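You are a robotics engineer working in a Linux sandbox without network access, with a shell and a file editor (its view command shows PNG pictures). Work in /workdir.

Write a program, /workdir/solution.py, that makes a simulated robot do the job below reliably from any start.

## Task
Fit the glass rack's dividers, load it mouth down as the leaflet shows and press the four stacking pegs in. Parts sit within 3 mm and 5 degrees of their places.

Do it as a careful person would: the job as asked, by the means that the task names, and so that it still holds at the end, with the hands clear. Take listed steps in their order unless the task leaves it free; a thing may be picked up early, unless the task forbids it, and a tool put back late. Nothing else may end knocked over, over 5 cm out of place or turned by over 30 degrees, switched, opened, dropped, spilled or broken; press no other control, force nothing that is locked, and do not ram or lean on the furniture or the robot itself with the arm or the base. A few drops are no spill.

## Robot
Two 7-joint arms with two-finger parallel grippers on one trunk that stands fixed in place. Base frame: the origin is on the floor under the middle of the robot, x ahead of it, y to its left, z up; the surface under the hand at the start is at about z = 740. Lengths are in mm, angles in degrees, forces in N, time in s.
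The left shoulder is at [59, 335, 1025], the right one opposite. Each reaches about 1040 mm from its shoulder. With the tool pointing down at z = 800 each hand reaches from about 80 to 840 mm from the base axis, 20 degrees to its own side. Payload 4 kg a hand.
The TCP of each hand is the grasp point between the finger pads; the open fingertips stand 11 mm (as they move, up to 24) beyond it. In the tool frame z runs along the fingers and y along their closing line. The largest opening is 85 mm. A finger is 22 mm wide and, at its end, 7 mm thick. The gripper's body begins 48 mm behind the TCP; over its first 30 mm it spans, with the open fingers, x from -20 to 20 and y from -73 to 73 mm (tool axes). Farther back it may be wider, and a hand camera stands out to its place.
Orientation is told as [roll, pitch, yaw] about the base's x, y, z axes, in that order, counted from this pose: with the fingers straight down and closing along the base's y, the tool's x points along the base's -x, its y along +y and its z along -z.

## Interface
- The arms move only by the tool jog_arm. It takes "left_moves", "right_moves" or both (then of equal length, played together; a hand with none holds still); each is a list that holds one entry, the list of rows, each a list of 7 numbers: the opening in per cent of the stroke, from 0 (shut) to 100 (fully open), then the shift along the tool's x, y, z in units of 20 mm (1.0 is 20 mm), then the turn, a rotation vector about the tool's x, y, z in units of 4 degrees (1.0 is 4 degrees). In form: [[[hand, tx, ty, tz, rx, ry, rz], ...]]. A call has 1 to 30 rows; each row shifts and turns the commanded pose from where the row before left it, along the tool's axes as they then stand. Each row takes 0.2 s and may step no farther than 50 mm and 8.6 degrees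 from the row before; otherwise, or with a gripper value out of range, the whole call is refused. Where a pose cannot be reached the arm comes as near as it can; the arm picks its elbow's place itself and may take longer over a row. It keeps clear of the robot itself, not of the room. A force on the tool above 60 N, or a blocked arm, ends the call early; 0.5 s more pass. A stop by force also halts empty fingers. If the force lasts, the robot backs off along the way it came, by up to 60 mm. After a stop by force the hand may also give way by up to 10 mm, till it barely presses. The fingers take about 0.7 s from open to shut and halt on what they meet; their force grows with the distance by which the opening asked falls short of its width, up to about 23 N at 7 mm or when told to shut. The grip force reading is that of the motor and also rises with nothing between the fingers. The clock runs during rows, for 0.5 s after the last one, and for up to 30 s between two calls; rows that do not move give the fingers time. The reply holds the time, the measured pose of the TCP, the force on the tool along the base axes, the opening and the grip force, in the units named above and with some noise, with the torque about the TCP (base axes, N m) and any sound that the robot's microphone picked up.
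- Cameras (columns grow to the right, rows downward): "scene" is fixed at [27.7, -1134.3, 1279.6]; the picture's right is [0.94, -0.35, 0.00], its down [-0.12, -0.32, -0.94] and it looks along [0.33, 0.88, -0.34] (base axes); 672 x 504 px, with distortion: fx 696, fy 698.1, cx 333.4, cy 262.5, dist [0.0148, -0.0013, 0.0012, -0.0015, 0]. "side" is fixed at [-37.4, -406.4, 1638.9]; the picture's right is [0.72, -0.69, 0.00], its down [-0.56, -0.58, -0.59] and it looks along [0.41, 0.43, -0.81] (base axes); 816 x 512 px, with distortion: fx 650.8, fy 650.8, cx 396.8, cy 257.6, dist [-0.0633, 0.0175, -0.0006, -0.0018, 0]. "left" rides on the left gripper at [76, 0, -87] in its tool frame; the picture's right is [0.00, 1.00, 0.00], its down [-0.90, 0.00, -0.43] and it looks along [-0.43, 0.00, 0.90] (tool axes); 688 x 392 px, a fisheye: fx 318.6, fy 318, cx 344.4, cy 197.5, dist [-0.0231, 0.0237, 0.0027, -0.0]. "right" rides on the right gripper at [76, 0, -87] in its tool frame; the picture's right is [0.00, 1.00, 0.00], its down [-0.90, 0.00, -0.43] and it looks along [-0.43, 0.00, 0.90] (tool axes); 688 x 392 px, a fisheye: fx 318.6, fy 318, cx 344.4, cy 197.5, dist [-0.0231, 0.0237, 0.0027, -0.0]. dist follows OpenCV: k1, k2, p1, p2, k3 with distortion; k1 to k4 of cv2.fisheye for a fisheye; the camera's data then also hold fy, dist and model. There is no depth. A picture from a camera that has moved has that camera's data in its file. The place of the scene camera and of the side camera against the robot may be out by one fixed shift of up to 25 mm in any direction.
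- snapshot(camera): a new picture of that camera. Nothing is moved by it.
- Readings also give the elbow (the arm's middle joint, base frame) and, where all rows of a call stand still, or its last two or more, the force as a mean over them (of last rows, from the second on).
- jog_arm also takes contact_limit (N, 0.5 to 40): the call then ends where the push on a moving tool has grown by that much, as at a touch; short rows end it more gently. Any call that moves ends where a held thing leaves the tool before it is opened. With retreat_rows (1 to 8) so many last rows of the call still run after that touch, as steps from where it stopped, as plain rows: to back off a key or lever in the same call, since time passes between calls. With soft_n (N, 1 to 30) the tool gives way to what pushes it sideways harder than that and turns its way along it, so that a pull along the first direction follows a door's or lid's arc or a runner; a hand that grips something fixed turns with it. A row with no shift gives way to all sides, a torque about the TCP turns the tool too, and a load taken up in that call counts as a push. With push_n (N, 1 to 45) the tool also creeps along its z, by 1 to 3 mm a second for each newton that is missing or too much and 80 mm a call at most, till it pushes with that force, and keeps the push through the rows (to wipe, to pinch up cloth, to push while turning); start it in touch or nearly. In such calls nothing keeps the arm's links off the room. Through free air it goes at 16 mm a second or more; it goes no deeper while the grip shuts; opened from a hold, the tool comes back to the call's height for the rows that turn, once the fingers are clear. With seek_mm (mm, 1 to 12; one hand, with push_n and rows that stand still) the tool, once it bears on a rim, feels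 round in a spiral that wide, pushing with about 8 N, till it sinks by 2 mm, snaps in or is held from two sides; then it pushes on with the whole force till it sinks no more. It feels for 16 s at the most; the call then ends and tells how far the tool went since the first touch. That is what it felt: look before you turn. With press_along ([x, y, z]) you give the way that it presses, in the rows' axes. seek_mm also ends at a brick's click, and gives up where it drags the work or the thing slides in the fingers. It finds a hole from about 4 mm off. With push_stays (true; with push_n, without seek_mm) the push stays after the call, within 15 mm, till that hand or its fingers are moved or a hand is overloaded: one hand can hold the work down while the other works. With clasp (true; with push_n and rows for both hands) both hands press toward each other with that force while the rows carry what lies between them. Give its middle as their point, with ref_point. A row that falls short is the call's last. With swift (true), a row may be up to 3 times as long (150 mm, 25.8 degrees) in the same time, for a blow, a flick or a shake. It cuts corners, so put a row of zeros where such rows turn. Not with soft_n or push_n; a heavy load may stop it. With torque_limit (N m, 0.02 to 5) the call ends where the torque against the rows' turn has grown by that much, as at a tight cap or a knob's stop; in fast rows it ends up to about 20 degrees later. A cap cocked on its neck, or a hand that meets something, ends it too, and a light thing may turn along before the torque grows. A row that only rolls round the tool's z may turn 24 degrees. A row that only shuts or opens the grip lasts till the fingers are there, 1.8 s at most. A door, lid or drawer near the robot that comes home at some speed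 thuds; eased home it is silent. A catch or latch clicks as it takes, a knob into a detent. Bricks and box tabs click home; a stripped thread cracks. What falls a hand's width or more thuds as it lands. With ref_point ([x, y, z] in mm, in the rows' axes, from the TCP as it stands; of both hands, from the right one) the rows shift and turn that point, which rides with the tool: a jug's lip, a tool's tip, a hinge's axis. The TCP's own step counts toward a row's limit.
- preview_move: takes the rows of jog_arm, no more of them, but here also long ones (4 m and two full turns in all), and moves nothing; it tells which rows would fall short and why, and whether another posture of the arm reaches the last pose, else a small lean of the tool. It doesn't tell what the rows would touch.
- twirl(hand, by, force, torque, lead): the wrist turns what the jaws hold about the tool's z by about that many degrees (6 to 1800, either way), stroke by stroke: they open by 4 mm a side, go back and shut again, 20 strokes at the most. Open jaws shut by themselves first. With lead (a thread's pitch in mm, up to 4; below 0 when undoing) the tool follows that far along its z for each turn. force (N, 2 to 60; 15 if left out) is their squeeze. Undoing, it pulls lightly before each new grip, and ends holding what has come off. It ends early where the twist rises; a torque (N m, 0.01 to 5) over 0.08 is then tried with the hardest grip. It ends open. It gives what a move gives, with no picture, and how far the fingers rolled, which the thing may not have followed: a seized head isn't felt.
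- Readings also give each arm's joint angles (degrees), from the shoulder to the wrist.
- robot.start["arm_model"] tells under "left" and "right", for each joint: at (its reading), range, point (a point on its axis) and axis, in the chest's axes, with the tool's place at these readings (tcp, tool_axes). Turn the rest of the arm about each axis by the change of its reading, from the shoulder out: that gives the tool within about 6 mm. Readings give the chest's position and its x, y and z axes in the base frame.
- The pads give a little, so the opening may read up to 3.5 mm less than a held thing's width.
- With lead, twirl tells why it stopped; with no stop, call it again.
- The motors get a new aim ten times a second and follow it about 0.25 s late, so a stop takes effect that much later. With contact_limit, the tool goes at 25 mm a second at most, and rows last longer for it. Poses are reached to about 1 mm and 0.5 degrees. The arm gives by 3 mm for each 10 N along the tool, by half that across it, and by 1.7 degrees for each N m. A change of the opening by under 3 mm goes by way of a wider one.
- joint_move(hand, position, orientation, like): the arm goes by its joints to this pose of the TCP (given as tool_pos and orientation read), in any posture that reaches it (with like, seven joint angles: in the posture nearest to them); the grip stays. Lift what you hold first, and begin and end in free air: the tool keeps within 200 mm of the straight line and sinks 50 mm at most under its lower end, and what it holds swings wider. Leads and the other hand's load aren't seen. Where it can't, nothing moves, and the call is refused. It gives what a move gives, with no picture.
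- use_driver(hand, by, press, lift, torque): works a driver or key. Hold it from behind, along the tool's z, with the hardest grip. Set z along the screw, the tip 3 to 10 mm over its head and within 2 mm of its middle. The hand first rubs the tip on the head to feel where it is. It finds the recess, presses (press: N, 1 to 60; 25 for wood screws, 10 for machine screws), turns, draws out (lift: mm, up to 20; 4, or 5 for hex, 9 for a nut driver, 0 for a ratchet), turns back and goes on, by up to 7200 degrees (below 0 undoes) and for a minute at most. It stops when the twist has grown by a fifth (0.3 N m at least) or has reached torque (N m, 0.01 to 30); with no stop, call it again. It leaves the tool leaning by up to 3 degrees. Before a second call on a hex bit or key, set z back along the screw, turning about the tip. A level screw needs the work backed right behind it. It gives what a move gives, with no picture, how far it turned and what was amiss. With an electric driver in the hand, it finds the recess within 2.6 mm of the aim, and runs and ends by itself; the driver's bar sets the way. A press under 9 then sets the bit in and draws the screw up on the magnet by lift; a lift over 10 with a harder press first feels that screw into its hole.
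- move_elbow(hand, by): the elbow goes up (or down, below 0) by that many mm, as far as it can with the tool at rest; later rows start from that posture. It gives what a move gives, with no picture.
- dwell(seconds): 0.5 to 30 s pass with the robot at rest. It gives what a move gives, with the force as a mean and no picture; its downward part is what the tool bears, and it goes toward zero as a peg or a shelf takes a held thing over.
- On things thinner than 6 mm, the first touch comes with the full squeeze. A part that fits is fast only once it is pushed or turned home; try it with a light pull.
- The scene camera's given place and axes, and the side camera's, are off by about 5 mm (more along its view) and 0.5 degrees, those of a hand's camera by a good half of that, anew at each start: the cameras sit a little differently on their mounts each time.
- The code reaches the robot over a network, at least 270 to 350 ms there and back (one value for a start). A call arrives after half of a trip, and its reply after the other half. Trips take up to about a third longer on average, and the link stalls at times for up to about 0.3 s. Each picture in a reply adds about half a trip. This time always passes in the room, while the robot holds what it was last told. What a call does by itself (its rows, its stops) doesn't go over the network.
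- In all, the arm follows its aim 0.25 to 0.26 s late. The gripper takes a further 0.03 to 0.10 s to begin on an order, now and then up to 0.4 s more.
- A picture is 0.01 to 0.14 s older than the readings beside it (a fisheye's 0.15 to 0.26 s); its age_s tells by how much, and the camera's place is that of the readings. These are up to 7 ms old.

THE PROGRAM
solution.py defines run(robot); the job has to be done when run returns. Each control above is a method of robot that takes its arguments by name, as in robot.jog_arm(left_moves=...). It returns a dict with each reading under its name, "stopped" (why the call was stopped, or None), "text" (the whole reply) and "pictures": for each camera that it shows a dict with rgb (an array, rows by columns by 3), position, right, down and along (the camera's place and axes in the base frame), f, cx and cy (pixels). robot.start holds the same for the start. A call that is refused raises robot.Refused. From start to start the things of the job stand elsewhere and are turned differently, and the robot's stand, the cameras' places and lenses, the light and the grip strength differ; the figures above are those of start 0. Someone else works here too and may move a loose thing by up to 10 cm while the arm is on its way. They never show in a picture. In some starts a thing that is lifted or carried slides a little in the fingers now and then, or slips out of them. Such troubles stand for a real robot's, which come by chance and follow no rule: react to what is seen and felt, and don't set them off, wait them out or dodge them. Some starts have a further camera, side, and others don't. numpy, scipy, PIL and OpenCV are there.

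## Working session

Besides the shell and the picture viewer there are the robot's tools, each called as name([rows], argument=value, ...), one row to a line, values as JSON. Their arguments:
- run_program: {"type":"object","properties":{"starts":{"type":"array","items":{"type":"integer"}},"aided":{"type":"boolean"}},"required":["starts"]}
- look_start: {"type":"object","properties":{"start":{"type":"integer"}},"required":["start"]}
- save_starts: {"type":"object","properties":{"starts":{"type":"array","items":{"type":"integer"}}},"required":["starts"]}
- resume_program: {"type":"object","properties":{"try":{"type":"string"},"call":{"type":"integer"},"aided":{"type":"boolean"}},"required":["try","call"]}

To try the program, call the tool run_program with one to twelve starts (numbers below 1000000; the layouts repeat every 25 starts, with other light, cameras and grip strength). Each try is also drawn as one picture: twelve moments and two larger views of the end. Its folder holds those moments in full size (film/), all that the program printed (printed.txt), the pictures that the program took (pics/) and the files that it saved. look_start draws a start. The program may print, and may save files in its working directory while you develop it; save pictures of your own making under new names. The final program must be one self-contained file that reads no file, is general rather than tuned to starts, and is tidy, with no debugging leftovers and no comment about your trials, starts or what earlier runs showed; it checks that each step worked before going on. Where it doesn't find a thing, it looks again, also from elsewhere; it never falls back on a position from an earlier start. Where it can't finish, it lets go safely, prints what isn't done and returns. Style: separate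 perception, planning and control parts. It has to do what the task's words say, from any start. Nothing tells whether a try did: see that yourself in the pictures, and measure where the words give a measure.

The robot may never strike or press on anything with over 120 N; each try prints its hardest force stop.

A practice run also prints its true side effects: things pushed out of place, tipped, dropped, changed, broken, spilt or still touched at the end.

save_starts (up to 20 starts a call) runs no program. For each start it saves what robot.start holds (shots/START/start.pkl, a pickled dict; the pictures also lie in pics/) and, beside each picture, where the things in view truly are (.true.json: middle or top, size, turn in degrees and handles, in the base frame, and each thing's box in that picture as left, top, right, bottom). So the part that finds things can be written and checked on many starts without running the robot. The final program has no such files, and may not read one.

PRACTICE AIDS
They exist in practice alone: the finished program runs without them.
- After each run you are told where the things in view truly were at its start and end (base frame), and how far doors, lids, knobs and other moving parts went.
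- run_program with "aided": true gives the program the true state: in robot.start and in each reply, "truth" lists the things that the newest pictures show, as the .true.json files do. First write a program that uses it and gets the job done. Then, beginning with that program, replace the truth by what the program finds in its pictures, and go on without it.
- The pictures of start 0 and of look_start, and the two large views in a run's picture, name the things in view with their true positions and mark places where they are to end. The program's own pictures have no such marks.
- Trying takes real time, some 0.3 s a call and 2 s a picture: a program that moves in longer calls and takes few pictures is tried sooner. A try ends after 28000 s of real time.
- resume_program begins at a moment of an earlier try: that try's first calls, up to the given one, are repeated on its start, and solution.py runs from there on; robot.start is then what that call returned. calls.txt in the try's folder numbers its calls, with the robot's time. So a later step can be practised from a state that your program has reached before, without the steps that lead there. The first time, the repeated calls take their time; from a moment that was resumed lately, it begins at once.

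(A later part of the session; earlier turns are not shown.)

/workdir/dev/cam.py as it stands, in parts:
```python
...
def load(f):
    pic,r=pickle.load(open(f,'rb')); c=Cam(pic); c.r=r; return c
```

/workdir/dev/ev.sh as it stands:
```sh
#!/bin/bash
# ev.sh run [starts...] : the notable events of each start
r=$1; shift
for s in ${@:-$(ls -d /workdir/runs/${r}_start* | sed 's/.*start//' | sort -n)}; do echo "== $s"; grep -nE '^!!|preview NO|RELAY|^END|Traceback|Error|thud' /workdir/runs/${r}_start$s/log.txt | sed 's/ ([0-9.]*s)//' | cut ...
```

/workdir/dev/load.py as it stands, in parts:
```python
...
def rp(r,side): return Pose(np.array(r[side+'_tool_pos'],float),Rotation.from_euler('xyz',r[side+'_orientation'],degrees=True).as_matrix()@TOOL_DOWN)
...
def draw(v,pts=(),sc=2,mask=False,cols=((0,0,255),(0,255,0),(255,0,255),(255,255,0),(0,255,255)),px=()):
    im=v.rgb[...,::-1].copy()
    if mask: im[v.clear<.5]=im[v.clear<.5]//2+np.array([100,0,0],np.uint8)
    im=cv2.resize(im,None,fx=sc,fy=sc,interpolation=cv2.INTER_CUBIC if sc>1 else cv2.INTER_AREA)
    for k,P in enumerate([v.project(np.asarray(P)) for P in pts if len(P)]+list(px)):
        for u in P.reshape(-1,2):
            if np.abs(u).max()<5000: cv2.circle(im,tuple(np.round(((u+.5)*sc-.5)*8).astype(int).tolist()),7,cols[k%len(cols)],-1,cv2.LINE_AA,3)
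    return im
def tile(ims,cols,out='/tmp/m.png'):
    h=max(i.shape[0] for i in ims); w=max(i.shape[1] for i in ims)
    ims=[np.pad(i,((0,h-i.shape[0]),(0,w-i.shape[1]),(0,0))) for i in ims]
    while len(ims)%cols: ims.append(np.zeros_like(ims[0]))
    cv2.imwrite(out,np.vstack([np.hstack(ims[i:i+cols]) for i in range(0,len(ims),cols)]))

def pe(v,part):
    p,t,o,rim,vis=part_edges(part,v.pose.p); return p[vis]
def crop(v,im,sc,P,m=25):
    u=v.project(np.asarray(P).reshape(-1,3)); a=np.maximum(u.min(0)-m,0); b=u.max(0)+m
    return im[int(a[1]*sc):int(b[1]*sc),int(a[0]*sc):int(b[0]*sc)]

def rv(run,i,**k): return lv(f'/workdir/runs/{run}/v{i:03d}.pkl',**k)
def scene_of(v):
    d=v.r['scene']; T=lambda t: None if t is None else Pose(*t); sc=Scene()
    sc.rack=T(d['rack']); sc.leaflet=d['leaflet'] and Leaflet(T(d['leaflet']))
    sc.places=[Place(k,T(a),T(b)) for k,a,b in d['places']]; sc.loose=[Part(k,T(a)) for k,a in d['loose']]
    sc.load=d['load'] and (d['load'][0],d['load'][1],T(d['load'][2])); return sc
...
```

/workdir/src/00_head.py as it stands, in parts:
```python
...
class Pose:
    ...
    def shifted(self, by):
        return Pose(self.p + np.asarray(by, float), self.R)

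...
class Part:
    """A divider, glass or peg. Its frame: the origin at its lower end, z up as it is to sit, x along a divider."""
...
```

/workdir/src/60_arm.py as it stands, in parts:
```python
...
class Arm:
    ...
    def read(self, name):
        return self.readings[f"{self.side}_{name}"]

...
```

run_program(starts=[50,51,52,53,54,55,56,57,58,59,60,61])

```text
start 50: the program ran to its end; ended at 854 s after 507 calls; force stops 0; side effects: none; picture: runs/012_start50/film.png
truly, at the start (base frame, mm): 
truly, at the end (base frame, mm): glass rack middle [417.0, -11.0, 770.0], turned -6.0 degrees; blue divider middle [420.0, 22.0, 773.0], turned -6.0 degrees; yellow divider middle [384.0, -7.0, 773.0], turned -96.0 degrees; blue divider middle [413.0, -43.0, 773.0], turned -6.0 degrees; yellow divider middle [449.0, -14.0, 773.0], turned -96.0 degrees; brass measure middle [476.0, -84.0, 784.0], turned 54.0 degrees; brass measure middle [344.0, -69.0, 784.0], turned 84.0 degrees; brass measure middle [409.0, -77.0, 784.0], turned 114.0 degrees; green beaker middle [351.0, -3.0, 787.0], turned 114.0 degrees; green beaker middle [483.0, -18.0, 787.0], turned 9.0 degrees; green beaker middle [416.0, -11.0, 787.0], turned 84.0 degrees; tasting glass middle [489.0, 49.0, 790.0], turned 24.0 degrees; tasting glass middle [358.0, 61.0, 790.0], turned 99.0 degrees; tasting glass middle [424.0, 55.0, 790.0], turned 84.0 degrees; stacking peg middle [512.0, -130.0, 815.0], turned -148.0 degrees; stacking peg middle [320.0, 108.0, 815.0], turned -77.0 degrees

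start 51: the program ran to its end; ended at 855 s after 557 calls; force stops 0; side effects: none; picture: runs/012_start51/film.png
truly, at the start (base frame, mm): glass rack middle [560.0, 0.0, 770.0], turned -90.0 degrees; blue divider middle [681.0, 310.0, 771.0], turned -91.0 degrees; yellow divider middle [626.0, 311.0, 771.0], turned -91.0 degrees; blue divider middle [571.0, 312.0, 771.0], turned -91.0 degrees; yellow divider middle [516.0, 313.0, 771.0], turned -91.0 degrees; brass measure middle [647.0, -197.0, 782.0], turned 89.0 degrees; brass measure middle [545.0, -361.0, 782.0], turned 89.0 degrees; brass measure middle [446.0, -276.0, 782.0], turned 89.0 degrees; green beaker middle [646.0, -280.0, 785.0], turned 89.0 degrees; green beaker middle [547.0, -195.0, 785.0], turned 89.0 degrees; green beaker middle [445.0, -359.0, 785.0], turned 89.0 degrees; tasting glass middle [447.0, -193.0, 788.0], turned 89.0 degrees; tasting glass middle [546.0, -278.0, 788.0], turned 89.0 degrees; tasting glass middle [645.0, -363.0, 788.0], turned 89.0 degrees; stacking peg middle [796.0, 342.0, 767.0], turned 168.0 degrees; stacking peg middle [510.0, 476.0, 767.0], turned -174.0 degrees
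truly, at the end (base frame, mm): glass rack middle [560.0, 0.0, 770.0], turned -90.0 degrees; blue divider middle [528.0, 0.0, 773.0], turned -90.0 degrees; yellow divider middle [561.0, 32.0, 773.0], turned 180.0 degrees; blue divider middle [594.0, 0.0, 773.0], turned -90.0 degrees; yellow divider middle [561.0, -34.0, 773.0], turned -180.0 degrees; brass measure middle [495.0, 64.0, 784.0], turned 59.0 degrees; brass measure middle [495.0, -67.0, 784.0], turned 119.0 degrees; brass measure middle [495.0, 0.0, 784.0], turned 89.0 degrees; green beaker middle [561.0, -1.0, 787.0], turned 89.0 degrees; green beaker middle [560.0, 67.0, 787.0], turned 59.0 degrees; green beaker middle [560.0, -66.0, 787.0], turned 104.0 degrees; tasting glass middle [626.0, 0.0, 790.0], turned 89.0 degrees; tasting glass middle [626.0, -65.0, 790.0], turned 89.0 degrees; tasting glass middle [627.0, 66.0, 790.0], turned 89.0 degrees; stacking peg middle [669.0, -108.0, 815.0], turned 138.0 degrees; stacking peg middle [669.0, 108.0, 815.0], turned -173.0 degrees

start 52: the program ran to its end; ended at 154 s after 96 calls; force stops 0; side effects: none; picture: runs/012_start52/film.png
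truly, at the start (base frame, mm): 
truly, at the end (base frame, mm): 
Stopped: the rack did not keep its place in the pictures.
Not done: 2 of 2 of the kind 'blue divider' not seen in place.
Not done: 2 of 2 of the kind 'yellow divider' not seen in place.
Not done: 3 of 3 of the kind 'tasting glass' not seen in place.
Not done: 3 of 3 of the kind 'green beaker' not seen in place.
Not done: 3 of 3 of the kind 'brass measure' not seen in place.
Not done: 4 of 4 of the kind 'stacking peg' not seen in place.

start 53: the program ran to its end; ended at 1159 s after 713 calls; force stops 0; side effects: none; picture: runs/012_start53/film.png
truly, at the start (base frame, mm): 
truly, at the end (base frame, mm): glass rack middle [427.0, -376.0, 784.0], turned -55.0 degrees; blue divider middle [400.0, -396.0, 785.0], turned -55.0 degrees; yellow divider middle [408.0, -350.0, 788.0], turned 35.0 degrees; blue divider middle [454.0, -358.0, 788.0], turned -55.0 degrees; yellow divider middle [446.0, -403.0, 784.0], turned -145.0 degrees; brass measure middle [328.0, -363.0, 798.0], turned 172.0 degrees; brass measure middle [402.0, -468.0, 790.0], turned 126.0 degrees; brass measure middle [369.0, -421.0, 794.0], turned 145.0 degrees; green beaker middle [424.0, -382.0, 800.0], turned 148.0 degrees; green beaker middle [387.0, -332.0, 810.0], turned 149.0 degrees; green beaker middle [461.0, -434.0, 796.0], turned 143.0 degrees; tasting glass middle [431.0, -296.0, 835.0], turned 134.0 degrees; tasting glass middle [479.0, -348.0, 806.0], turned 135.0 degrees; tasting glass middle [518.0, -399.0, 802.0], turned 65.0 degrees; stacking peg middle [452.0, -229.0, 840.0], turned 42.0 degrees; stacking peg middle [450.0, -148.0, 771.0], turned -74.0 degrees
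Stopped: the rack is not to be seen where it was.
Not done: 1 of 4 of the kind 'stacking peg' not seen in place.

start 54: the program ran to its end; ended at 507 s after 291 calls; force stops 0; side effects: none; picture: runs/012_start54/film.png
truly, at the start (base frame, mm): glass rack middle [567.0, -98.0, 770.0], turned -80.0 degrees; blue divider middle [680.0, 195.0, 771.0], turned -90.0 degrees; yellow divider middle [625.0, 195.0, 771.0], turned -90.0 degrees; blue divider middle [570.0, 195.0, 771.0], turned -90.0 degrees; yellow divider middle [515.0, 195.0, 771.0], turned -90.0 degrees; brass measure middle [655.0, -312.0, 782.0], turned 90.0 degrees; brass measure middle [555.0, -478.0, 782.0], turned 90.0 degrees; brass measure middle [455.0, -395.0, 782.0], turned 90.0 degrees; green beaker middle [655.0, -395.0, 785.0], turned 90.0 degrees; green beaker middle [555.0, -312.0, 785.0], turned 90.0 degrees; green beaker middle [455.0, -478.0, 785.0], turned 90.0 degrees; tasting glass middle [455.0, -312.0, 788.0], turned 90.0 degrees; tasting glass middle [555.0, -395.0, 788.0], turned 90.0 degrees; tasting glass middle [655.0, -478.0, 788.0], turned 90.0 degrees; stacking peg middle [762.0, 201.0, 749.0], turned 83.0 degrees; stacking peg middle [388.0, 18.0, 767.0], turned 75.0 degrees
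truly, at the end (base frame, mm): glass rack middle [566.0, -97.0, 770.0], turned -80.0 degrees; blue divider middle [599.0, -92.0, 773.0], turned -80.0 degrees; yellow divider middle [561.0, -65.0, 773.0], turned -170.0 degrees; blue divider middle [534.0, -103.0, 773.0], turned -80.0 degrees; yellow divider middle [572.0, -130.0, 773.0], turned -170.0 degrees; brass measure middle [655.0, -312.0, 782.0], turned 90.0 degrees; brass measure middle [555.0, -478.0, 782.0], turned 90.0 degrees; brass measure middle [455.0, -395.0, 782.0], turned 90.0 degrees; green beaker middle [655.0, -395.0, 785.0], turned 90.0 degrees; green beaker middle [555.0, -312.0, 785.0], turned 90.0 degrees; green beaker middle [455.0, -478.0, 785.0], turned 90.0 degrees; tasting glass middle [455.0, -312.0, 788.0], turned 90.0 degrees; tasting glass middle [620.0, -21.0, 790.0], turned 55.0 degrees; tasting glass middle [631.0, -85.0, 790.0], turned 70.0 degrees; stacking peg middle [762.0, 201.0, 749.0], turned 83.0 degrees; stacking peg middle [388.0, 18.0, 767.0], turned 75.0 degrees
Stopped: no tasting glass was found where a hand can take it.
Not done: 1 of 3 of the kind 'tasting glass' not seen in place.
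Not done: 3 of 3 of the kind 'green beaker' not seen in place.
Not done: 3 of 3 of the kind 'brass measure' not seen in place.
Not done: 4 of 4 of the kind 'stacking peg' not seen in place.

start 55: the program ran to its end; ended at 825 s after 510 calls; force stops 0; side effects: none; picture: runs/012_start55/film.png
truly, at the start (base frame, mm): 
truly, at the end (base frame, mm): glass rack middle [564.0, -55.0, 770.0], turned -90.0 degrees; blue divider middle [532.0, -55.0, 773.0], turned -90.0 degrees; yellow divider middle [565.0, -23.0, 773.0], turned 0.0 degrees; blue divider middle [598.0, -56.0, 773.0], turned -90.0 degrees; yellow divider middle [564.0, -88.0, 773.0], turned 180.0 degrees; brass measure middle [498.0, 11.0, 784.0], turned 59.0 degrees; brass measure middle [498.0, -121.0, 784.0], turned 119.0 degrees; brass measure middle [499.0, -56.0, 784.0], turned 89.0 degrees; green beaker middle [565.0, -56.0, 787.0], turned 89.0 degrees; green beaker middle [565.0, 10.0, 787.0], turned 89.0 degrees; green beaker middle [564.0, -123.0, 787.0], turned 89.0 degrees; tasting glass middle [631.0, 9.0, 790.0], turned 43.0 degrees; tasting glass middle [629.0, -56.0, 790.0], turned 89.0 degrees; tasting glass middle [629.0, -122.0, 790.0], turned 118.0 degrees; stacking peg middle [673.0, 52.0, 815.0], turned 82.0 degrees; stacking peg middle [671.0, -164.0, 814.0], turned 118.0 degrees

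start 56: the program ran to its end; ended at 800 s after 508 calls; force stops 0; side effects: none; picture: runs/012_start56/film.png
truly, at the start (base frame, mm): 
truly, at the end (base frame, mm): glass rack middle [520.0, 39.0, 770.0], turned -91.0 degrees; blue divider middle [487.0, 39.0, 773.0], turned -91.0 degrees; yellow divider middle [520.0, 5.0, 773.0], turned -1.0 degrees; blue divider middle [553.0, 38.0, 773.0], turned -91.0 degrees; yellow divider middle [521.0, 72.0, 773.0], turned -1.0 degrees; brass measure middle [455.0, 106.0, 784.0], turned 89.0 degrees; brass measure middle [454.0, -26.0, 784.0], turned 59.0 degrees; brass measure middle [455.0, 39.0, 784.0], turned 89.0 degrees; green beaker middle [521.0, 40.0, 787.0], turned 90.0 degrees; green beaker middle [522.0, 105.0, 787.0], turned 89.0 degrees; green beaker middle [520.0, -27.0, 787.0], turned 89.0 degrees; tasting glass middle [586.0, 37.0, 790.0], turned 89.0 degrees; tasting glass middle [585.0, -27.0, 790.0], turned 89.0 degrees; tasting glass middle [587.0, 105.0, 790.0], turned 89.0 degrees; stacking peg middle [627.0, -70.0, 815.0], turned -147.0 degrees; stacking peg middle [411.0, -68.0, 815.0], turned -59.0 degrees

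start 57: the program ran to its end; ended at 902 s after 575 calls; force stops 0; side effects: none; picture: runs/012_start57/film.png
truly, at the start (base frame, mm): 
truly, at the end (base frame, mm): glass rack middle [430.0, -44.0, 770.0], turned -79.0 degrees; blue divider middle [398.0, -51.0, 773.0], turned -79.0 degrees; yellow divider middle [425.0, -12.0, 773.0], turned -169.0 degrees; blue divider middle [463.0, -38.0, 773.0], turned -79.0 degrees; yellow divider middle [437.0, -77.0, 773.0], turned -169.0 degrees; brass measure middle [352.0, 8.0, 784.0], turned 86.0 degrees; brass measure middle [379.0, -122.0, 784.0], turned 86.0 degrees; brass measure middle [366.0, -58.0, 784.0], turned 83.0 degrees; green beaker middle [431.0, -45.0, 787.0], turned 56.0 degrees; green beaker middle [417.0, 19.0, 787.0], turned 86.0 degrees; green beaker middle [443.0, -110.0, 787.0], turned 86.0 degrees; tasting glass middle [483.0, 34.0, 790.0], turned 86.0 degrees; tasting glass middle [494.0, -31.0, 790.0], turned 86.0 degrees; tasting glass middle [508.0, -97.0, 790.0], turned 86.0 degrees; stacking peg middle [304.0, 40.0, 815.0], turned -51.0 degrees; stacking peg middle [345.0, -171.0, 815.0], turned -102.0 degrees

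start 58: the program ran to its end; ended at 1327 s after 800 calls; force stops 0; side effects: none; picture: runs/012_start58/film.png
truly, at the start (base frame, mm): 
truly, at the end (base frame, mm): glass rack middle [387.0, 479.0, 790.0], turned 120.0 degrees; blue divider middle [358.0, 462.0, 789.0], turned -60.0 degrees; yellow divider middle [370.0, 507.0, 790.0], turned 30.0 degrees; blue divider middle [415.0, 495.0, 795.0], turned -60.0 degrees; yellow divider middle [403.0, 450.0, 794.0], turned 30.0 degrees; brass measure middle [439.0, 510.0, 809.0], turned 142.0 degrees; brass measure middle [409.0, 564.0, 805.0], turned 147.0 degrees; brass measure middle [473.0, 449.0, 812.0], turned 147.0 degrees; green beaker middle [387.0, 479.0, 806.0], turned 131.0 degrees; green beaker middle [350.0, 531.0, 802.0], turned 116.0 degrees; green beaker middle [415.0, 416.0, 810.0], turned 121.0 degrees; tasting glass middle [295.0, 499.0, 800.0], turned 121.0 degrees; tasting glass middle [327.0, 439.0, 803.0], turned 99.0 degrees; tasting glass middle [358.0, 383.0, 807.0], turned 44.0 degrees; stacking peg middle [343.0, 332.0, 830.0], turned 153.0 degrees; stacking peg middle [453.0, 383.0, 754.0], turned 134.0 degrees
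Stopped: the rack is not to be seen where it was.
Not done: 1 of 4 of the kind 'stacking peg' not seen in place.

start 59: the program ran to its end; ended at 878 s after 556 calls; force stops 0; side effects: none; picture: runs/012_start59/film.png
truly, at the start (base frame, mm): 
truly, at the end (base frame, mm): glass rack middle [524.0, 65.0, 770.0], turned -89.0 degrees; blue divider middle [491.0, 64.0, 773.0], turned -89.0 degrees; yellow divider middle [523.0, 97.0, 773.0], turned 1.0 degrees; blue divider middle [557.0, 65.0, 773.0], turned -89.0 degrees; yellow divider middle [525.0, 31.0, 773.0], turned -179.0 degrees; brass measure middle [460.0, -2.0, 784.0], turned 86.0 degrees; brass measure middle [458.0, 64.0, 784.0], turned 91.0 degrees; brass measure middle [458.0, 130.0, 784.0], turned 46.0 degrees; green beaker middle [525.0, -1.0, 787.0], turned 89.0 degrees; green beaker middle [522.0, 131.0, 787.0], turned 76.0 degrees; green beaker middle [524.0, 65.0, 787.0], turned 89.0 degrees; tasting glass middle [591.0, 0.0, 790.0], turned 91.0 degrees; tasting glass middle [590.0, 65.0, 790.0], turned 91.0 degrees; tasting glass middle [589.0, 132.0, 790.0], turned 16.0 degrees; stacking peg middle [418.0, -45.0, 815.0], turned -63.0 degrees; stacking peg middle [415.0, 171.0, 815.0], turned -168.0 degrees

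start 60: the program ran to its end; ended at 1185 s after 734 calls; force stops 0; side effects: none; picture: runs/012_start60/film.png
truly, at the start (base frame, mm): 
truly, at the end (base frame, mm): glass rack middle [495.0, -37.0, 770.0], turned -99.0 degrees; blue divider middle [463.0, -33.0, 773.0], turned -99.0 degrees; yellow divider middle [500.0, -4.0, 773.0], turned -9.0 degrees; blue divider middle [528.0, -42.0, 773.0], turned -99.0 degrees; yellow divider middle [490.0, -70.0, 773.0], turned -9.0 degrees; brass measure middle [440.0, 38.0, 784.0], turned 96.0 degrees; brass measure middle [419.0, -92.0, 784.0], turned 63.0 degrees; brass measure middle [431.0, -26.0, 784.0], turned 81.0 degrees; green beaker middle [496.0, -37.0, 787.0], turned 96.0 degrees; green beaker middle [510.0, 31.0, 787.0], turned 91.0 degrees; green beaker middle [485.0, -103.0, 787.0], turned 81.0 degrees; tasting glass middle [571.0, 15.0, 790.0], turned 98.0 degrees; tasting glass middle [551.0, -113.0, 790.0], turned 68.0 degrees; tasting glass middle [561.0, -47.0, 790.0], turned 36.0 degrees; stacking peg middle [618.0, 53.0, 815.0], turned 116.0 degrees; stacking peg middle [371.0, -127.0, 815.0], turned 161.0 degrees
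Stopped: no stacking peg was found where a hand can take it.
Not done: 1 of 4 of the kind 'stacking peg' not seen in place.

start 61: the program ran to its end; ended at 1483 s after 869 calls; force stops 0; side effects: crate peg0 is still touched; picture: runs/012_start61/film.png
truly, at the start (base frame, mm): glass rack middle [517.0, 15.0, 770.0], turned 91.0 degrees; blue divider middle [686.0, 298.0, 771.0], turned -91.0 degrees; yellow divider middle [631.0, 299.0, 771.0], turned -91.0 degrees; blue divider middle [576.0, 300.0, 771.0], turned -91.0 degrees; yellow divider middle [521.0, 300.0, 771.0], turned -91.0 degrees; brass measure middle [656.0, -208.0, 782.0], turned 89.0 degrees; brass measure middle [554.0, -373.0, 782.0], turned 89.0 degrees; brass measure middle [455.0, -289.0, 782.0], turned 89.0 degrees; green beaker middle [655.0, -291.0, 785.0], turned 89.0 degrees; green beaker middle [556.0, -207.0, 785.0], turned 89.0 degrees; green beaker middle [454.0, -372.0, 785.0], turned 89.0 degrees; tasting glass middle [456.0, -206.0, 788.0], turned 89.0 degrees; tasting glass middle [555.0, -290.0, 788.0], turned 89.0 degrees; tasting glass middle [654.0, -374.0, 788.0], turned 89.0 degrees; stacking peg middle [492.0, 272.0, 771.0], turned 72.0 degrees; stacking peg middle [718.0, 359.0, 771.0], turned -89.0 degrees
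truly, at the end (base frame, mm): glass rack middle [318.0, 116.0, 763.0], turned 65.0 degrees; blue divider middle [290.0, 131.0, 752.0], turned -115.0 degrees; yellow divider middle [329.0, 145.0, 772.0], turned 149.0 degrees; blue divider middle [342.0, 100.0, 778.0], turned -115.0 degrees; yellow divider middle [302.0, 86.0, 758.0], turned 149.0 degrees; brass measure middle [381.0, 140.0, 810.0], turned 88.0 degrees; brass measure middle [326.0, 24.0, 783.0], turned 65.0 degrees; brass measure middle [353.0, 82.0, 796.0], turned 65.0 degrees; green beaker middle [303.0, 114.0, 774.0], turned 65.0 degrees; green beaker middle [331.0, 172.0, 788.0], turned 65.0 degrees; green beaker middle [276.0, 56.0, 761.0], turned 39.0 degrees; tasting glass middle [274.0, 202.0, 765.0], turned -9.0 degrees; tasting glass middle [219.0, 86.0, 737.0], turned -42.0 degrees; tasting glass middle [246.0, 144.0, 751.0], turned 88.0 degrees; stacking peg middle [169.0, 72.0, 740.0], turned 39.0 degrees; stacking peg middle [258.0, 262.0, 782.0], turned -115.0 degrees
Stopped: the rack is not to be seen where it was.
Not done: 3 of 4 of the kind 'stacking peg' not seen in place.
```

```bash
cd /workdir; N=9 W=150 dev/ev.sh 012
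```

```text
== 50
411:!! no route left [332.3 212.8 774.7] [ 21.9  14.7 129.6] -> [ 497.3 -142.   861.9] [ 37.6 -46.7 218.8]
423:!! no route left [332.9 211.5 772.5] [ 25.6  17.5 129. ] -> [ 497.3 -141.9  862.3] [ 37.2 -46.5 218.7]
427:!! untwist left -> [ 445.3  446.3 1030. ] [-63.  30. -72.  92.  29.  80. 168.]
428:!! no route left [ 445.3  446.3 1030. ] [ 0.   0.2 -0.2] -> [ 497.3 -141.9  862.3] [ 37.2 -46.5 218.7]
449:!! no route right [ 508.2 -350.8  939.6] [ 48.    5.5 -21.9] -> [ 420.5 -295.5  924.1] [37.4 41.7 -5. ]
453:!! no route left [215.8 247.7 789.5] [ 15.  26. 150.] -> [ 301.6 -109.9  864. ] [ 17.7  24.2 143.7]
482:!! no route right [ 420.5 -295.6  924.2] [37.4 41.8 -5. ] -> [ 507.5 -124.7  958.5] [ 41.4  -7.3 -10. ]
562:END 17
== 51
256:!! no route right [ 547.5 -194.8  822.7] [  0.  -0. -15.] -> [560.6  66.1 896. ] [  0.  -0. -60.]
257:!! no route right [ 547.5 -194.8  822.7] [  0.  -0. -30.] -> [560.6  66.1 896. ] [  0.  -0. -60.]
258:!! no route right [ 547.5 -194.8  822.7] [  0.  -0. -15.] -> [560.6  66.1 896. ] [  0.  -0. -75.]
259:!! no route right [ 547.5 -194.8  822.7] [  0.  -0. -30.] -> [560.6  66.1 896. ] [  0.  -0. -75.]
322:!! no route left [533.2 209.7 973.3] [-41.3  -7.3  10. ] -> [570.  144.6 973.8] [-42.   0.   0.]
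384:!! no route left [528.2 284.8 950.9] [-46.3  13.7  12. ] -> [466.8 209.3 970.7] [-41.4  -7.3  10. ]
415:!! no route left [467.1 209.2 971.3] [-41.4  -7.3   9.9] -> [503.9 144.7 970.7] [-42.   0.   0.]
544:!! no route right [ 570.9 -295.   957.5] [ 36.3 -21.1 -30.1] -> [ 678.5 -102.5  958.5] [42.  0.  0.]
610:END 17
== 52
17:!! SETBACK in calibrate : the rack did not keep its place in the pictures
35:!! untwist left -> [ 444.6  451.8 1030. ] [-64.  30. -72.  92.  29.  80. 169.]
36:!! untwist right -> [ 444.7 -448.5 1029.6] [-63.  30. -72.  92.  29.  80. 168.]
52:!! SETBACK in calibrate : the rack did not keep its place in the pictures
54:!! untwist left -> [ 444.5  451.3 1030. ] [-63.  30. -72.  91.  29.  80. 169.]
55:!! untwist right -> [ 444.8 -448.3 1029.6] [-63.  30. -72.  92.  29.  80. 168.]
71:!! SETBACK in calibrate : the rack did not keep its place in the pictures
73:END 0
== 53
3:!! untwist left -> [ 444.9  449.7 1029.8] [-63.  30. -71.  92.  28.  80. 169.]
72:!! no route left [593.8 343.7 797.2] [-0.2 -0.3 87.7] -> [427.5  45.6 870.4] [ 0.  -0.  89.2]
73:!! no route left [594.2 353.7 797.2] [-0.2 -0.3 87.7] -> [427.6  55.6 870.4] [ 0.  -0.  89.2]
74:!! no route left [593.5 336.7 797.2] [-0.2 -0.3 87.7] -> [427.4  38.6 870.4] [ 0.  -0.  89.2]
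300:!! no route left [454.3 273.5 953.6] [-47.9   5.4  21.8] -> [431.2 195.7 973.8] [-41.4  -7.3  10. ]
469:!! no route right [ 383.2 -272.1  938.8] [ 46.4  13.7 -11.9] -> [540.7 -49.2 958.5] [ 41.4  -7.3 -10. ]
614:!! SETBACK in sight : the rack is not to be seen where it was
623:!! untwist left -> [ 444.9  468.  1029.6] [-67.  46. -94.  91.  46.  93. 154.]
624:     #583 r t921.6 n21 [ 446.  -433.1 1029.3] e [ 1.  -0.8 -0.7] [ 0.  0. -0.] F [-0.7  0.1  0.2] w 18.8    {'heard': 'pop, thud'}
== 54
2:!! untwist right -> [ 444.8 -449.6 1029.8] [-63.  30. -71.  91.  28.  80. 169.]
72:!! no route right [ 436.8 -290.9  959.4] [ 36.4 -21.  -30.1] -> [ 501.5 -278.5  959.7] [ 36.4 -21.  -30. ]
191:!! no route left [591.6 187.6 976.5] [-41.3  -7.3  10. ] -> [640.  124.4 976.7] [-42.   0.   0.]
198:!! LOST clear [ 745.8 -392.   786.7]
199:!! FOUND clear [ 742.2 -359.7  767.1] tilt 92 fit 0.55
200:!! SETBACK in fetch : the tasting glass or its neighbours are not where they were
206:!! LOST clear [ 742.2 -359.7  767.1]
207:!! FOUND clear [ 743.8 -445.5  765.4] tilt 91 fit 0.45
208:!! SETBACK in fetch : the tasting glass or its neighbours are not where they were
== 55
70:!! no route left [692.1 240.3 797.1] [-0.2 -0.2 88.6] -> [532.9 -63.5 870.4] [ 0.  -0.  89.5]
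71:!! no route left [692.3 250.3 797.1] [-0.2 -0.2 88.6] -> [533.  -53.5 870.4] [ 0.  -0.  89.5]
72:!! no route left [691.9 233.3 797.1] [-0.2 -0.2 88.6] -> [532.8 -70.5 870.4] [ 0.  -0.  89.5]
73:!! no route left [692.1 240.3 797.1] [-0.2 -0.2 88.6] -> [532.9 -63.5 870.4] [ 0.  -0.  89.5]
74:!! no route left [692.3 250.3 797.1] [-0.2 -0.2 88.6] -> [533.  -53.5 870.4] [ 0.  -0.  89.5]
75:!! no route left [691.9 233.3 797.1] [-0.2 -0.2 88.6] -> [532.8 -70.5 870.4] [ 0.  -0.  89.5]
85:!! no route left [692.3 240.1 797.7] [-0.2 -0.  88.8] -> [532.8 -63.3 871.4] [-0.  -0.1 89.4]
89:!! untwist left -> [ 444.9  432.  1030.4] [-62.  29. -72.  92.  28.  80. 166.]
90:!! no route left [ 444.9  432.  1030.4] [0.1 0.1 0.1] -> [532.8 -63.3 871.4] [-0.  -0.1 89.4]
== 56
73:!! no route left [629.3 334.7 797.9] [-0.2 -0.4 89.7] -> [487.7  31.5 870.4] [ 0.  -0.  88.9]
74:!! no route left [629.4 344.7 797.8] [-0.2 -0.4 89.7] -> [487.9  41.5 870.4] [ 0.  -0.  88.9]
75:!! no route left [629.3 327.7 797.9] [-0.2 -0.4 89.7] -> [487.6  24.5 870.4] [ 0.  -0.  88.9]
482:!! LOST peg [319.3 381.4 770.5]
483:!! FOUND peg [318.6 380.3 767.6] tilt 0 fit 0.50
484:!! SETBACK in fetch : the stacking peg or its neighbours are not where they were
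566:END 17
== 57
73:!! no route left [630.1 235.9 796.8] [-0.1  0.  89.8] -> [402.5 -63.6 870.4] [  0.   -0.  101.2]
95:!! SETBACK in put_in : the blue divider met something on its way in
315:!! no route left [439.7 166.3 974.5] [-42.    0.1  -0. ] -> [452.4 101.9 973.8] [-42.   0.   0.]
379:!! no route left [424.  217.2 949.8] [-43.3  21.7   1.8] -> [374.5 154.  970.7] [-42.   0.   0.]
407:!! no route left [375.  153.9 970.4] [-42.   0.   0.] -> [387.3  89.1 970.7] [-42.   0.   0.]
514:!! no route right [ 459.4 -316.7  958.2] [ 36.3 -21.  -30. ] -> [ 525.6 -128.5  958.5] [42.  0.  0.]
618:END 17
== 58
129:!! untwist right -> [ 445.4 -417.8 1029.6] [-62.  35. -82.  93.  35.  83. 157.]
226:!! LOST clear [ 604.8 -277.6  789.4]
227:!! FOUND clear [ 627.9 -261.8  786.3] tilt 0 fit 0.68
228:!! SETBACK in fetch : the tasting glass is no longer under the hand
288:!! no route left [393.2 366.9 953.7] [-46.9 -11.4  41.8] -> [397.7 298.5 973.8] [-39.5 -14.4  20. ]
319:!! no route left [397.6 298.  973.4] [-39.4 -14.4  19.9] -> [420.8 241.5 973.8] [-41.4  -7.3  10. ]
380:!! no route left [462.5 285.1 970.6] [-39.6 -14.2  19.9] -> [485.9 228.7 970.7] [-41.4  -7.3  10. ]
496:!! SETBACK in put_in : the stacking peg met something on its way in
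512:!! untwist right -> [ 445.1 -417.7 1030.3] [-63.  35. -82.  93.  35.  83. 157.]
== 59
3:!! untwist left -> [ 445.1  449.9 1030.1] [-63.  30. -71.  92.  28.  80. 169.]
73:!! no route left [680.3 335.1 796.6] [-0.1 -0.3 89.9] -> [492.8  54.1 870.4] [ 0.  -0.  90.9]
74:!! no route left [680.3 345.1 796.6] [-0.1 -0.3 89.9] -> [492.6  64.1 870.4] [ 0.  -0.  90.9]
75:!! no route left [680.3 328.1 796.6] [-0.1 -0.3 89.9] -> [492.9  47.1 870.4] [ 0.  -0.  90.9]
293:!! SETBACK in put_in : the green beaker slipped out of the fingers
340:!! FOUND green [ 607.5 -213.   785.2] tilt 0 fit 1.00
380:!! SETBACK in put_in : the brass measure slipped out of the fingers
440:!! FOUND brass [ 658.7 -165.2  781.1] tilt 0 fit 1.00
529:!! no route right [ 451.5 -263.2  938.5] [ 46.4  13.7 -11.8] -> [603.5 -35.3 958.5] [ 41.4  -7.3 -10. ]
== 60
72:!! no route left [635.8 275.7 797.5] [-0.1 -0.4 89.3] -> [472.4 -10.  870.4] [ 0. -0. 81.]
195:!! LOST clear [ 506.1 -303.4  789.5]
196:!! FOUND clear [ 466.  -270.8  783.3] tilt 0 fit 0.66
197:!! SETBACK in fetch : the tasting glass is no longer under the hand
280:!! no route left [490.3 266.  973.1] [-41.5  -7.3  10. ] -> [479.8 200.9 973.8] [-41.4  -7.3  10. ]
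308:!! no route left [480.1 200.8 974. ] [-41.5  -7.3  10. ] -> [506.2 137.2 973.8] [-42.   0.   0.]
324:!! SETBACK in put_in : the green beaker slipped out of the fingers
328:!! FOUND green [ 402.  -387.1  784. ] tilt 0 fit 0.94
386:!! no route left [448.1 287.7 950.9] [-48.    5.6  21.9] -> [414.3 210.9 970.7] [-41.4  -7.3  10. ]
== 61
69:!! no route left [685.7 288.6 797.1] [-0.1 -0.3 89.2] -> [484.2   3.8 870.4] [ 0.  -0.  91.4]
70:!! no route left [685.8 298.6 797.1] [-0.1 -0.3 89.2] -> [483.9  13.8 870.4] [ 0.  -0.  91.4]
71:!! no route left [685.6 281.6 797.2] [-0.1 -0.3 89.2] -> [484.3  -3.2 870.4] [ 0.  -0.  91.4]
183:!! no route left [444.6 297.5 956.1] [-48.1   5.5  21.6] -> [423.5 219.7 976.7] [-41.4  -7.3  10. ]
267:!! no route left [451.5 279.2 973.8] [-39.4 -14.4  19.9] -> [489.4 221.7 973.8] [-41.4  -7.3  10. ]
295:!! no route left [489.2 221.7 973.9] [-41.4  -7.3  10. ] -> [527.9 156.9 973.8] [-42.   0.   0.]
355:!! no route left [516.9 281.5 970.4] [-39.6 -14.4  19.9] -> [555.2 223.5 970.7] [-41.4  -7.3  10. ]
384:!! no route left [554.7 223.1 970.6] [-41.3  -7.3  10.1] -> [593.6 159.1 970.7] [-42.   0.   0.]
442:!! no route right [ 407.1 -319.7  938.4] [ 48.1   5.3 -22. ] -> [594.  -85.3 958.5] [ 41.4  -7.3 -10. ]
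```

```bash
cd /workdir; sed -n '594,626p' runs/012_start53/log.txt | cut -c1-220 | sed 's/stopped in row/SIR/'
```

```text
     look v134 right [370.1 -65.8 939.3] call 557
  rack [458.9  52.9] -0.71 share 0.91 (0.0s)
MEASURE peg [-108. -108.] err [0.1 1.9 0.1] fit 0.84 d [0.1 0.1 1.9] (0.2s)
     #559 l t891.6 n13 [383.  165.5 937.8] e [-0.2  1.2 -0.5] [-46.  14.  12.] F [ 0.3 -0.8 -0.6] w 85.4    
PLAN right peg at [349.6 -53.7 815.7] tilt 0 cost 6.3 skew 0 open 40 tool [349.6 -53.7 837.6] [-0.   0.  -0.7] end [349.5 -53.8 835.7] [ 0.  -0.  -0.7] (0.6s)
     #562 r t895.0 n9 [350.2 -54.1 928.2] e [ 0.5 -0.5  0.6] [-0. -0. -1.] F [ 0.9 -0.1  0.6] w 39.8    
     look v135 right [350.2 -54.1 928.2] call 563
  recheck p[ 0.1  0.5 -0.4]:0.96 (0.1s)
     #564 r t897.0 n3 [349.9 -52.  880.1] e [0.2 1.1 0.9] [-0.  0. -0.] F [ 0.   0.6 -0.3] w 39.8    
     look v136 right [349.9 -52.  880.1] call 565
     #566 r t898.7 n2 [349.8 -53.5 877.9] e [-0.1  0.3 -0.1] [ 0. -0. -1.] F [-0.1  0.3 -0.9] w 39.8    
     #567 r t901.6 n10 [349.5 -53.7 836.1] e [-0.6 -0.4 -0.5] [-0.  0. -1.] F [ 0.2  1.1 -0.9] w 39.8  {'contact_limit': 4.0}  
     #568 r t903.2 n2 [349.7 -53.8 836.4] e [-0.2 -0.3 -0. ] [-0.  0. -1.] F [ 0.  -1.   0.6] w 18.8    
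HELD peg w 18.8 in hand [-0.5  0.1 49.2] ax[   0    0 -100] yaw-179.9 (0.8s)
     #571 r t905.8 n5 [348.8 -53.9 865.3] e [-0.4 -0.2 -0.2] [-0.  0. -1.] F [-0.8 -1.1 -6.9] w 18.8    
     look v137 right [348.8 -53.9 865.3] call 572
     look v138 left [383.  165.5 937.8] call 573
  rack [458.3  54.5] -1.25 share 0.24 (0.0s)
  rack [462.4  48.5] -0.75 share 0.32 (0.0s)
  rack [ 394.2 -183.5] 4.40 share 0.14 (0.0s)
!! SETBACK in sight : the rack is not to be seen where it was
     #576 r t909.8 n5 [348.6 -54.2 865.2] e [-0.6 -0.6 -0.3] [ -0.   0. -16.] F [-0.5  0.6 -6.7] w 18.8    
     look v139 right [348.6 -54.2 865.2] call 577
     look v140 left [383.  165.5 937.8] call 578
  rack [460.1  55.4] -0.01 share 0.26 (0.0s)
  rack [462.6  48.9] -0.47 share 0.35 (0.0s)
  rack [ 392.2 -185.1] 0.52 share 0.10 (0.0s)
!! SETBACK in sight : the rack is not to be seen where it was
     #580 l t915.2 n13 [ 444.6  468.7 1030.7] e [-0.4  1.1  0.7] [-0. -0.  0.] F [0.7 0.6 0. ] w 85.4    
!! untwist left -> [ 444.9  468.  1029.6] [-67.  46. -94.  91.  46.  93. 154.] (0.0s)
     #583 r t921.6 n21 [ 446.  -433.1 1029.3] e [ 1.  -0.8 -0.7] [ 0.  0. -0.] F [-0.7  0.1  0.2] w 18.8    {'heard': 'pop, thud'}
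     #586 l t925.9 n13 [383.5 164.4 938.5] e [0.3 0.1 0.2] [-46.  14.  12.] F [-1.   0.5  1.3] w 85.4    
     #588 r t931.3 n21 [349.5 -53.5 865.7] e [0.3 0.3 0.2] [-0.  0. 29.] F [ 0.3  0.1 -0.6] w 18.8    
```

```bash
cd /workdir; sed -n '476,513p' runs/012_start58/log.txt | grep -v look | cut -c1-200 | sed 's/stopped in row/SIR/'; echo; grep -n 'SETBACK' runs/012_start61/log.txt | head -3
```

```text
  recheck p[-0.  0. -0.]:1.00 (0.1s)
     #448 l t738.1 n3 [369.7 392.9 836.6] e [-0.9  0.3  0.5] [ 0.  0. 30.] F [-0.6  1.   0.8] w 40.3    
     #450 l t741.7 n10 [371.4 392.7 792.4] e [ 0.4  0.2 -1.1] [-0. -0. 30.] F [ 0.  -0.4  0. ] w 40.3  {'contact_limit': 4.0}  
     #451 l t743.0 n2 [371.7 392.7 793.8] e [ 1.5  0.2 -0.7] [ 0.  0. 30.] F [ 0.2 -0.1  0. ] w 40.3    
     #452 l t744.7 n2 [371.6 392.6 793.7] e [ 0.8  0.  -0.5] [ 0.  0. 30.] F [-0.3  0.7  1.1] w 19.0    
HELD peg w 19.0 in hand [ 1.  -0.1 49.3] ax[   0    0 -100] yaw-149.6 (1.0s)
     #455 l t751.5 n23 [333.4  11.5 866.5] e [-1.9 -1.   0.9] [ 0. -0. 34.] F [-0.6 -0.3 -0.5] w 19.0    
  rack [461.   96.5] 168.75 share 0.92 (0.0s)
  INHAND peg [-0.  0. 53.] ax[  -6    0 -100] yaw-149.6 fit 0.53 (0.3s)
  slid 6.1 (0.3s)
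     #458 l t754.2 n2 [331.3   9.1 857.8] e [-0.2 -0.5  0.6] [ 2. -3. 34.] F [-0.2  0.2  0.1] w 19.0    
     #459 l t755.4 n2 [331.    9.7 856.6] e [-0.5 -0.3 -0.2] [ 3. -3. 34.] F [-0.3 -0.3 -0.2] w 19.0    
     #460 l t756.7 n2 [331.9  10.  857.6] e [0.1 0.2 0.3] [ 2. -3. 34.] F [ 0.   0.3 -0.2] w 19.0    
     #461 l t758.1 n2 [331.9  10.  857.5] e [0.5 0.5 0.5] [ 2. -3. 34.] F [ 0.4 -0.2 -0.8] w 19.0    
     #462 l t759.7 n4 [331.   10.7 849.9] e [-0.1  1.3  3. ] [ 2. -3. 34.] F [ 0.  -0.4  0.6] w 19.0  {'contact_limit': 4.0} SIR 4 (left hand): the force on the tool changed by as much as w
     #463 l t761.3 n6 [331.   10.1 849.5] e [ 0.  -0.6 23.8] [ 2. -3. 34.] F [0.3 0.7 0.3] w 19.0  {'contact_limit': 19.4} SIR 3 (left hand): the force on the tool changed by as much as was
     #464 l t762.8 n3 [331.4   9.7 869.3] e [-0.1  0.1  0.1] [ 2. -3. 34.] F [ 0.  -0.4  0.2] w 19.0    
!! SETBACK in put_in : the stacking peg met something on its way in
     #467 l t765.7 n5 [332.    9.3 868.5] e [-0.1  0.3 -0.7] [ 3. -2. 49.] F [ 0.6 -0.6 -0.1] w 19.0    
  rack [459.8  97. ] 168.53 share 0.89 (0.0s)
  INHAND peg [-0.4  0.1 52.9] ax[  -4    0 -100] yaw-149.6 fit 0.41 (0.3s)
  slid 0.7 (0.3s)
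     #470 l t768.4 n2 [330.4  11.4 857.2] e [-0.5  1.   0.1] [ 2. -2. 49.] F [ 0.1 -0.2  0.7] w 19.0    
     #471 l t769.7 n2 [332.   10.7 857.5] e [0.8 0.8 0.5] [ 2. -1. 49.] F [ 0.4  0.1 -0.1] w 19.0    
     #472 l t770.9 n2 [330.7  10.3 856.2] e [ 0.2  0.3 -0.6] [ 2. -1. 49.] F [0.6 0.  0.5] w 19.0    
     #473 l t772.5 n3 [330.8   9.9 849.9] e [ 0.  -0.3  2.4] [ 2. -1. 49.] F [-0.1 -0.5  1.8] w 19.0  {'contact_limit': 4.0} SIR 3 (left hand): the force on the tool changed by as much as w
     #474 l t774.1 n6 [331.    9.7 849.8] e [ 0.2 -0.2 23.1] [ 2. -1. 49.] F [0.  1.  1.7] w 19.0  {'contact_limit': 18.2} SIR 4 (left hand): the force on the tool changed by as much as was
     #475 l t775.6 n3 [330.6  10.6 868.8] e [-0.3  0.2 -0.3] [ 2. -1. 49.] F [ 0.3  0.  -0.6] w 19.0    
!! SETBACK in put_in : the stacking peg met something on its way in
     #477 l t781.8 n24 [ 447.3  482.9 1028.5] e [ 2.3  0.6 -1.5] [ 0. -0. -0.] F [ 0.5 -0.1 -0.5] w 19.0    
     #479 r t785.3 n11 [ 444.3 -417.4 1028.6] e [-0.7  0.3 -1.4] [ 0. -0. -0.] F [-0.1  0.1  0.2] w 84.6    
!! untwist right -> [ 445.1 -417.7 1030.3] [-63.  35. -82.  93.  35.  83. 157.] (0.0s)
     #483 r t790.8 n11 [ 404.4 -197.4  940.5] e [ 0.9 -1.   2.1] [43. 22. -2.] F [0.6 0.2 0.8] w 84.6    

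742:!! SETBACK in sight : the rack is not to be seen where it was
749:!! SETBACK in sight : the rack is not to be seen where it was
760:!! SETBACK in sight : the rack is not to be seen where it was
```

```bash
cd /workdir; for s in 58 61; do echo == $s; awk 'NR>513||'$s'==61' runs/012_start$s/log.txt | grep -nE 'MEASURE peg|PLAN.* peg|SETBACK|snap|INHAND peg' | head -24 | cut -c1-125; done; grep -h 'MEASURE peg' runs/012_start{50,51,55,56,57,59,60}/log.txt | sed 's/.* d \[//;s/\].*//' | awk '{printf "%s ",$3}'
```

```text
== 58
5:  INHAND peg [-0.1  0.3 52. ] ax[  -1    0 -100] yaw-149.6 fit 0.53 (0.3s)
12:     #493 l t807.0 n6 [332.9  12.3 836.8] e [ 1.4 -0.3 14.1] [  0.  -1. -11.] F [ 0.5 -0.4  0. ] w 19.0  {'contact_limit':
18:MEASURE peg [108. 108.] err [0.1 0.5 1.2] fit 0.79 d [-0.1  0.   0.5] (0.1s)
20:PLAN left peg at [311.7 531.  768.3] tilt 0 cost 9.3 skew 0 open 40 tool [311.7 531.  790.1] [0. 0. 0.] end [587.1 181.7 8
34:  INHAND peg [-0.   0.2 48.7] ax[   2    0 -100] yaw180.0 fit 0.53 (0.3s)
38:     #516 l t843.6 n7 [588.  181.5 836.2] e [-0.4 -0.1 17.1] [0. 1. 4.] F [-0.5  0.6  0.6] w 18.9  {'contact_limit': 20.7}
44:MEASURE peg [-108. -108.] err [0.4 1.2 0.2] fit 0.99 d [-0.4  0.   1.2] (0.1s)
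46:PLAN left peg at [514.4 571.8 767. ] tilt 0 cost 13.4 skew 0 open 40 tool [514.4 571.8 788.9] [ 0. -0. 15.] end [375.3 225
60:  INHAND peg [ 0.4  0.2 47.4] ax[   1    0 -100] yaw-164.8 fit 0.47 (0.3s)
67:     #542 l t882.8 n7 [376.6 224.9 834.7] e [ 0.1 -0.1 17.5] [-1.  0.  4.] F [-0.2  0.3  1.8] w 18.7  {'contact_limit': 20
73:MEASURE peg [ 108. -108.] err [0.4 1.6 0.4] fit 0.90 d [-0.2 -0.3  1.6] (0.1s)
94:MEASURE peg [108. 108.] err [0.8 2.1 0.9] fit 0.95 d [ 0.8 -0.   2.1] (0.1s)
95:MEASURE peg [ 108. -108.] err [0.5 2.2 0.5] fit 0.91 d [ 0.3 -0.4  2.2] (0.0s)
96:MEASURE peg [-108.  108.] err [0.5 1.4 0.8] fit 0.99 d [-0.5 -0.1  1.4] (0.0s)
97:MEASURE peg [-108. -108.] err [0.6 0.3 0.7] fit 0.88 d [-0.6 -0.1  0.3] (0.0s)
115:MEASURE peg [108. 108.] err [0.3 1.8 1.5] fit 0.84 d [ 0.  -0.3  1.8] (0.2s)
130:MEASURE peg [108. 108.] err [0.3 1.4 0.9] fit 0.88 d [-0.3 -0.1  1.4] (0.2s)
139:MEASURE peg [ 108. -108.] err [0.4 1.8 0.3] fit 0.86 d [-0.2 -0.3  1.8] (0.2s)
154:MEASURE peg [ 108. -108.] err [0.3 2.  0.6] fit 0.85 d [-0.  -0.3  2. ] (0.2s)
169:MEASURE peg [ 108. -108.] err [0.2 1.9 1. ] fit 0.92 d [-0.2  0.   1.9] (0.2s)
171:PLAN left peg at [375.3 224.5 815.7] tilt 1 cost 15.2 skew 0 open 40 tool [375.  224.3 837.6] [  0.6  -0.7 -11.4] end [37
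186:!! SETBACK in sight : the rack is not to be seen where it was
193:!! SETBACK in sight : the rack is not to be seen where it was
204:!! SETBACK in sight : the rack is not to be seen where it was
== 61
415:PLAN left peg at [491.4 272.8 771.8] tilt 0 cost -2.1 skew 0 open 40 tool [491.4 272.8 793.7] [-0. -0.  0.] end [411.7 -9
429:  INHAND peg [ 0.   0.1 49.5] ax[   4    0 -100] yaw-179.7 fit 0.65 (0.3s)
435:     #406 l t680.8 n7 [413.3 -98.3 837.8] e [-0.1 -0.1 19.4] [-0.  2.  2.] F [-1.   0.9  0.7] w 18.6  {'contact_limit': 2
441:MEASURE peg [108. 108.] err [0.6 1.5 0.6] fit 0.84 d [-0.6  0.   1.5] (0.1s)
445:PLAN left peg at [547.7 344.9 772.2] tilt 0 cost 1.0 skew 0 open 40 tool [547.7 344.9 794. ] [ 0. -0.  0.] end [621.3 123
458:  INHAND peg [ 0.4 -0.1 49.7] ax[   2    0 -100] yaw-179.6 fit 0.70 (0.1s)
463:     #431 l t720.0 n7 [622.9 123.6 837.9] e [ 0.  -0.1 17.6] [0. 1. 2.] F [-0.4  0.8 -0.1] w 19.0  {'contact_limit': 20.5
469:MEASURE peg [-108. -108.] err [0.4 1.7 0.6] fit 0.91 d [-0.4  0.2  1.7] (0.1s)
477:MEASURE peg [-108. -108.] err [0.5 1.8 0.8] fit 0.86 d [-0.5  0.1  1.8] (0.2s)
491:MEASURE peg [-108. -108.] err [0.5 1.5 0.5] fit 0.89 d [-0.4  0.3  1.5] (0.2s)
493:PLAN left peg at [817.3 244.8 769.3] tilt 0 cost 59.8 skew 0 open 30 tool [814.2 250.2 789.5] [-26. -15. 300.] end [625.7
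510:  INHAND peg [18.2 -0.  42.6] ax[-48   0 -88] yaw116.8 fit 0.81 (0.1s)
517:     #487 l t815.2 n6 [626.6 -87.7 833.9] e [ 0.1  0.  15.7] [-28.  -8. 286.] F [-0.4 -0.2  0.1] w 18.7  {'contact_limit'
523:MEASURE peg [-108.  108.] err [0.2 1.6 0.2] fit 0.82 d [0.2 0.1 1.6] (0.1s)
525:PLAN left peg at [719.1 361.  769.8] tilt 0 cost 14.3 skew 0 open 40 tool [719.1 361.  791.7] [ -0.  -0. 195.] end [406. 
539:  INHAND peg [ 0.2 -0.  48.6] ax[   1    0 -100] yaw15.3 fit 0.55 (0.3s)
544:     #511 l t853.6 n6 [405.3 117.3 836.4] e [ 0.3 -0.2 15.3] [ -0.  -0. 197.] F [-0.2 -0.2  1.2] w 18.7  {'contact_limit'
550:MEASURE peg [ 108. -108.] err [0.5 1.4 0.7] fit 0.79 d [-0.  -0.5  1.4] (0.1s)
572:MEASURE peg [108. 108.] err [0.2 1.7 1.1] fit 0.78 d [-0.2  0.1  1.7] (0.1s)
573:MEASURE peg [ 108. -108.] err [0.3 1.7 0.8] fit 0.72 d [ 0.1 -0.2  1.7] (0.0s)
574:MEASURE peg [-108.  108.] err [0.4 1.7 0.4] fit 0.97 d [0.2 0.4 1.7] (0.0s)
575:MEASURE peg [-108. -108.] err [0.2 2.1 0.6] fit 0.97 d [-0.2  0.1  2.1] (0.0s)
593:MEASURE peg [108. 108.] err [0.4 1.7 0.6] fit 0.88 d [-0.4  0.1  1.7] (0.2s)
610:MEASURE peg [108. 108.] err [0.1 1.8 0.4] fit 0.86 d [-0.1  0.   1.8] (0.2s)
0.9 1.4 0.6 0.8 1.3 1. 1.3 0.2 0.8 1.8 1.5 1.3 1.6 1.5 1.1 2.2 1.3 1.5 0.9 0.6 0.5 1.2 0.3 0.1 0.8 1.2 0.6 0.8 0.2 0.4 0.4 0.6 0.4 1.4 1.9 1.7 1.5 1. 1.3 1.6 1.5 0.6 3. 1.2 1.8 1.2 0.9 0.9 1.1 1.4 1. 0.7 1.4 1.5 1.6 1.6 1.8 1.3 1.4 
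```

```bash
cd /workdir; sed -n '480,490p' runs/012_start58/log.txt | grep look; cat > /tmp/h.py <<'E'
exec(open('/workdir/dev/load.py').read())
run=sys.argv[1]; ims=[]
for i in map(int,sys.argv[2:]):
    v=rv(run,i); S=scene_of(v); side,kind,ih=S.load; T=rp(v.r,side).shifted((v.r['mount'] if v.r['side']==side else v.r['other_mount'])[6:])
    P=Part(kind,T@ih); m=70 if kind=='peg' else 40
    a=crop(v,draw(v,[pe(v,P)[::2]],sc=4,mask=True),4,P.middle,m); ims.append(a)
tile(ims,len(ims))
E
n=$(sed -n '480,490p' runs/012_start58/log.txt | grep look | sed 's/.*look v0*\([0-9]*\).*/\1/' | tr '\n' ' '); python3 /tmp/h.py 012_start58 $n
```

```text
     look v108 left [333.4  11.5 866.5] call 456
     look v109 right [ 404.9 -196.3  937.4] call 457
```

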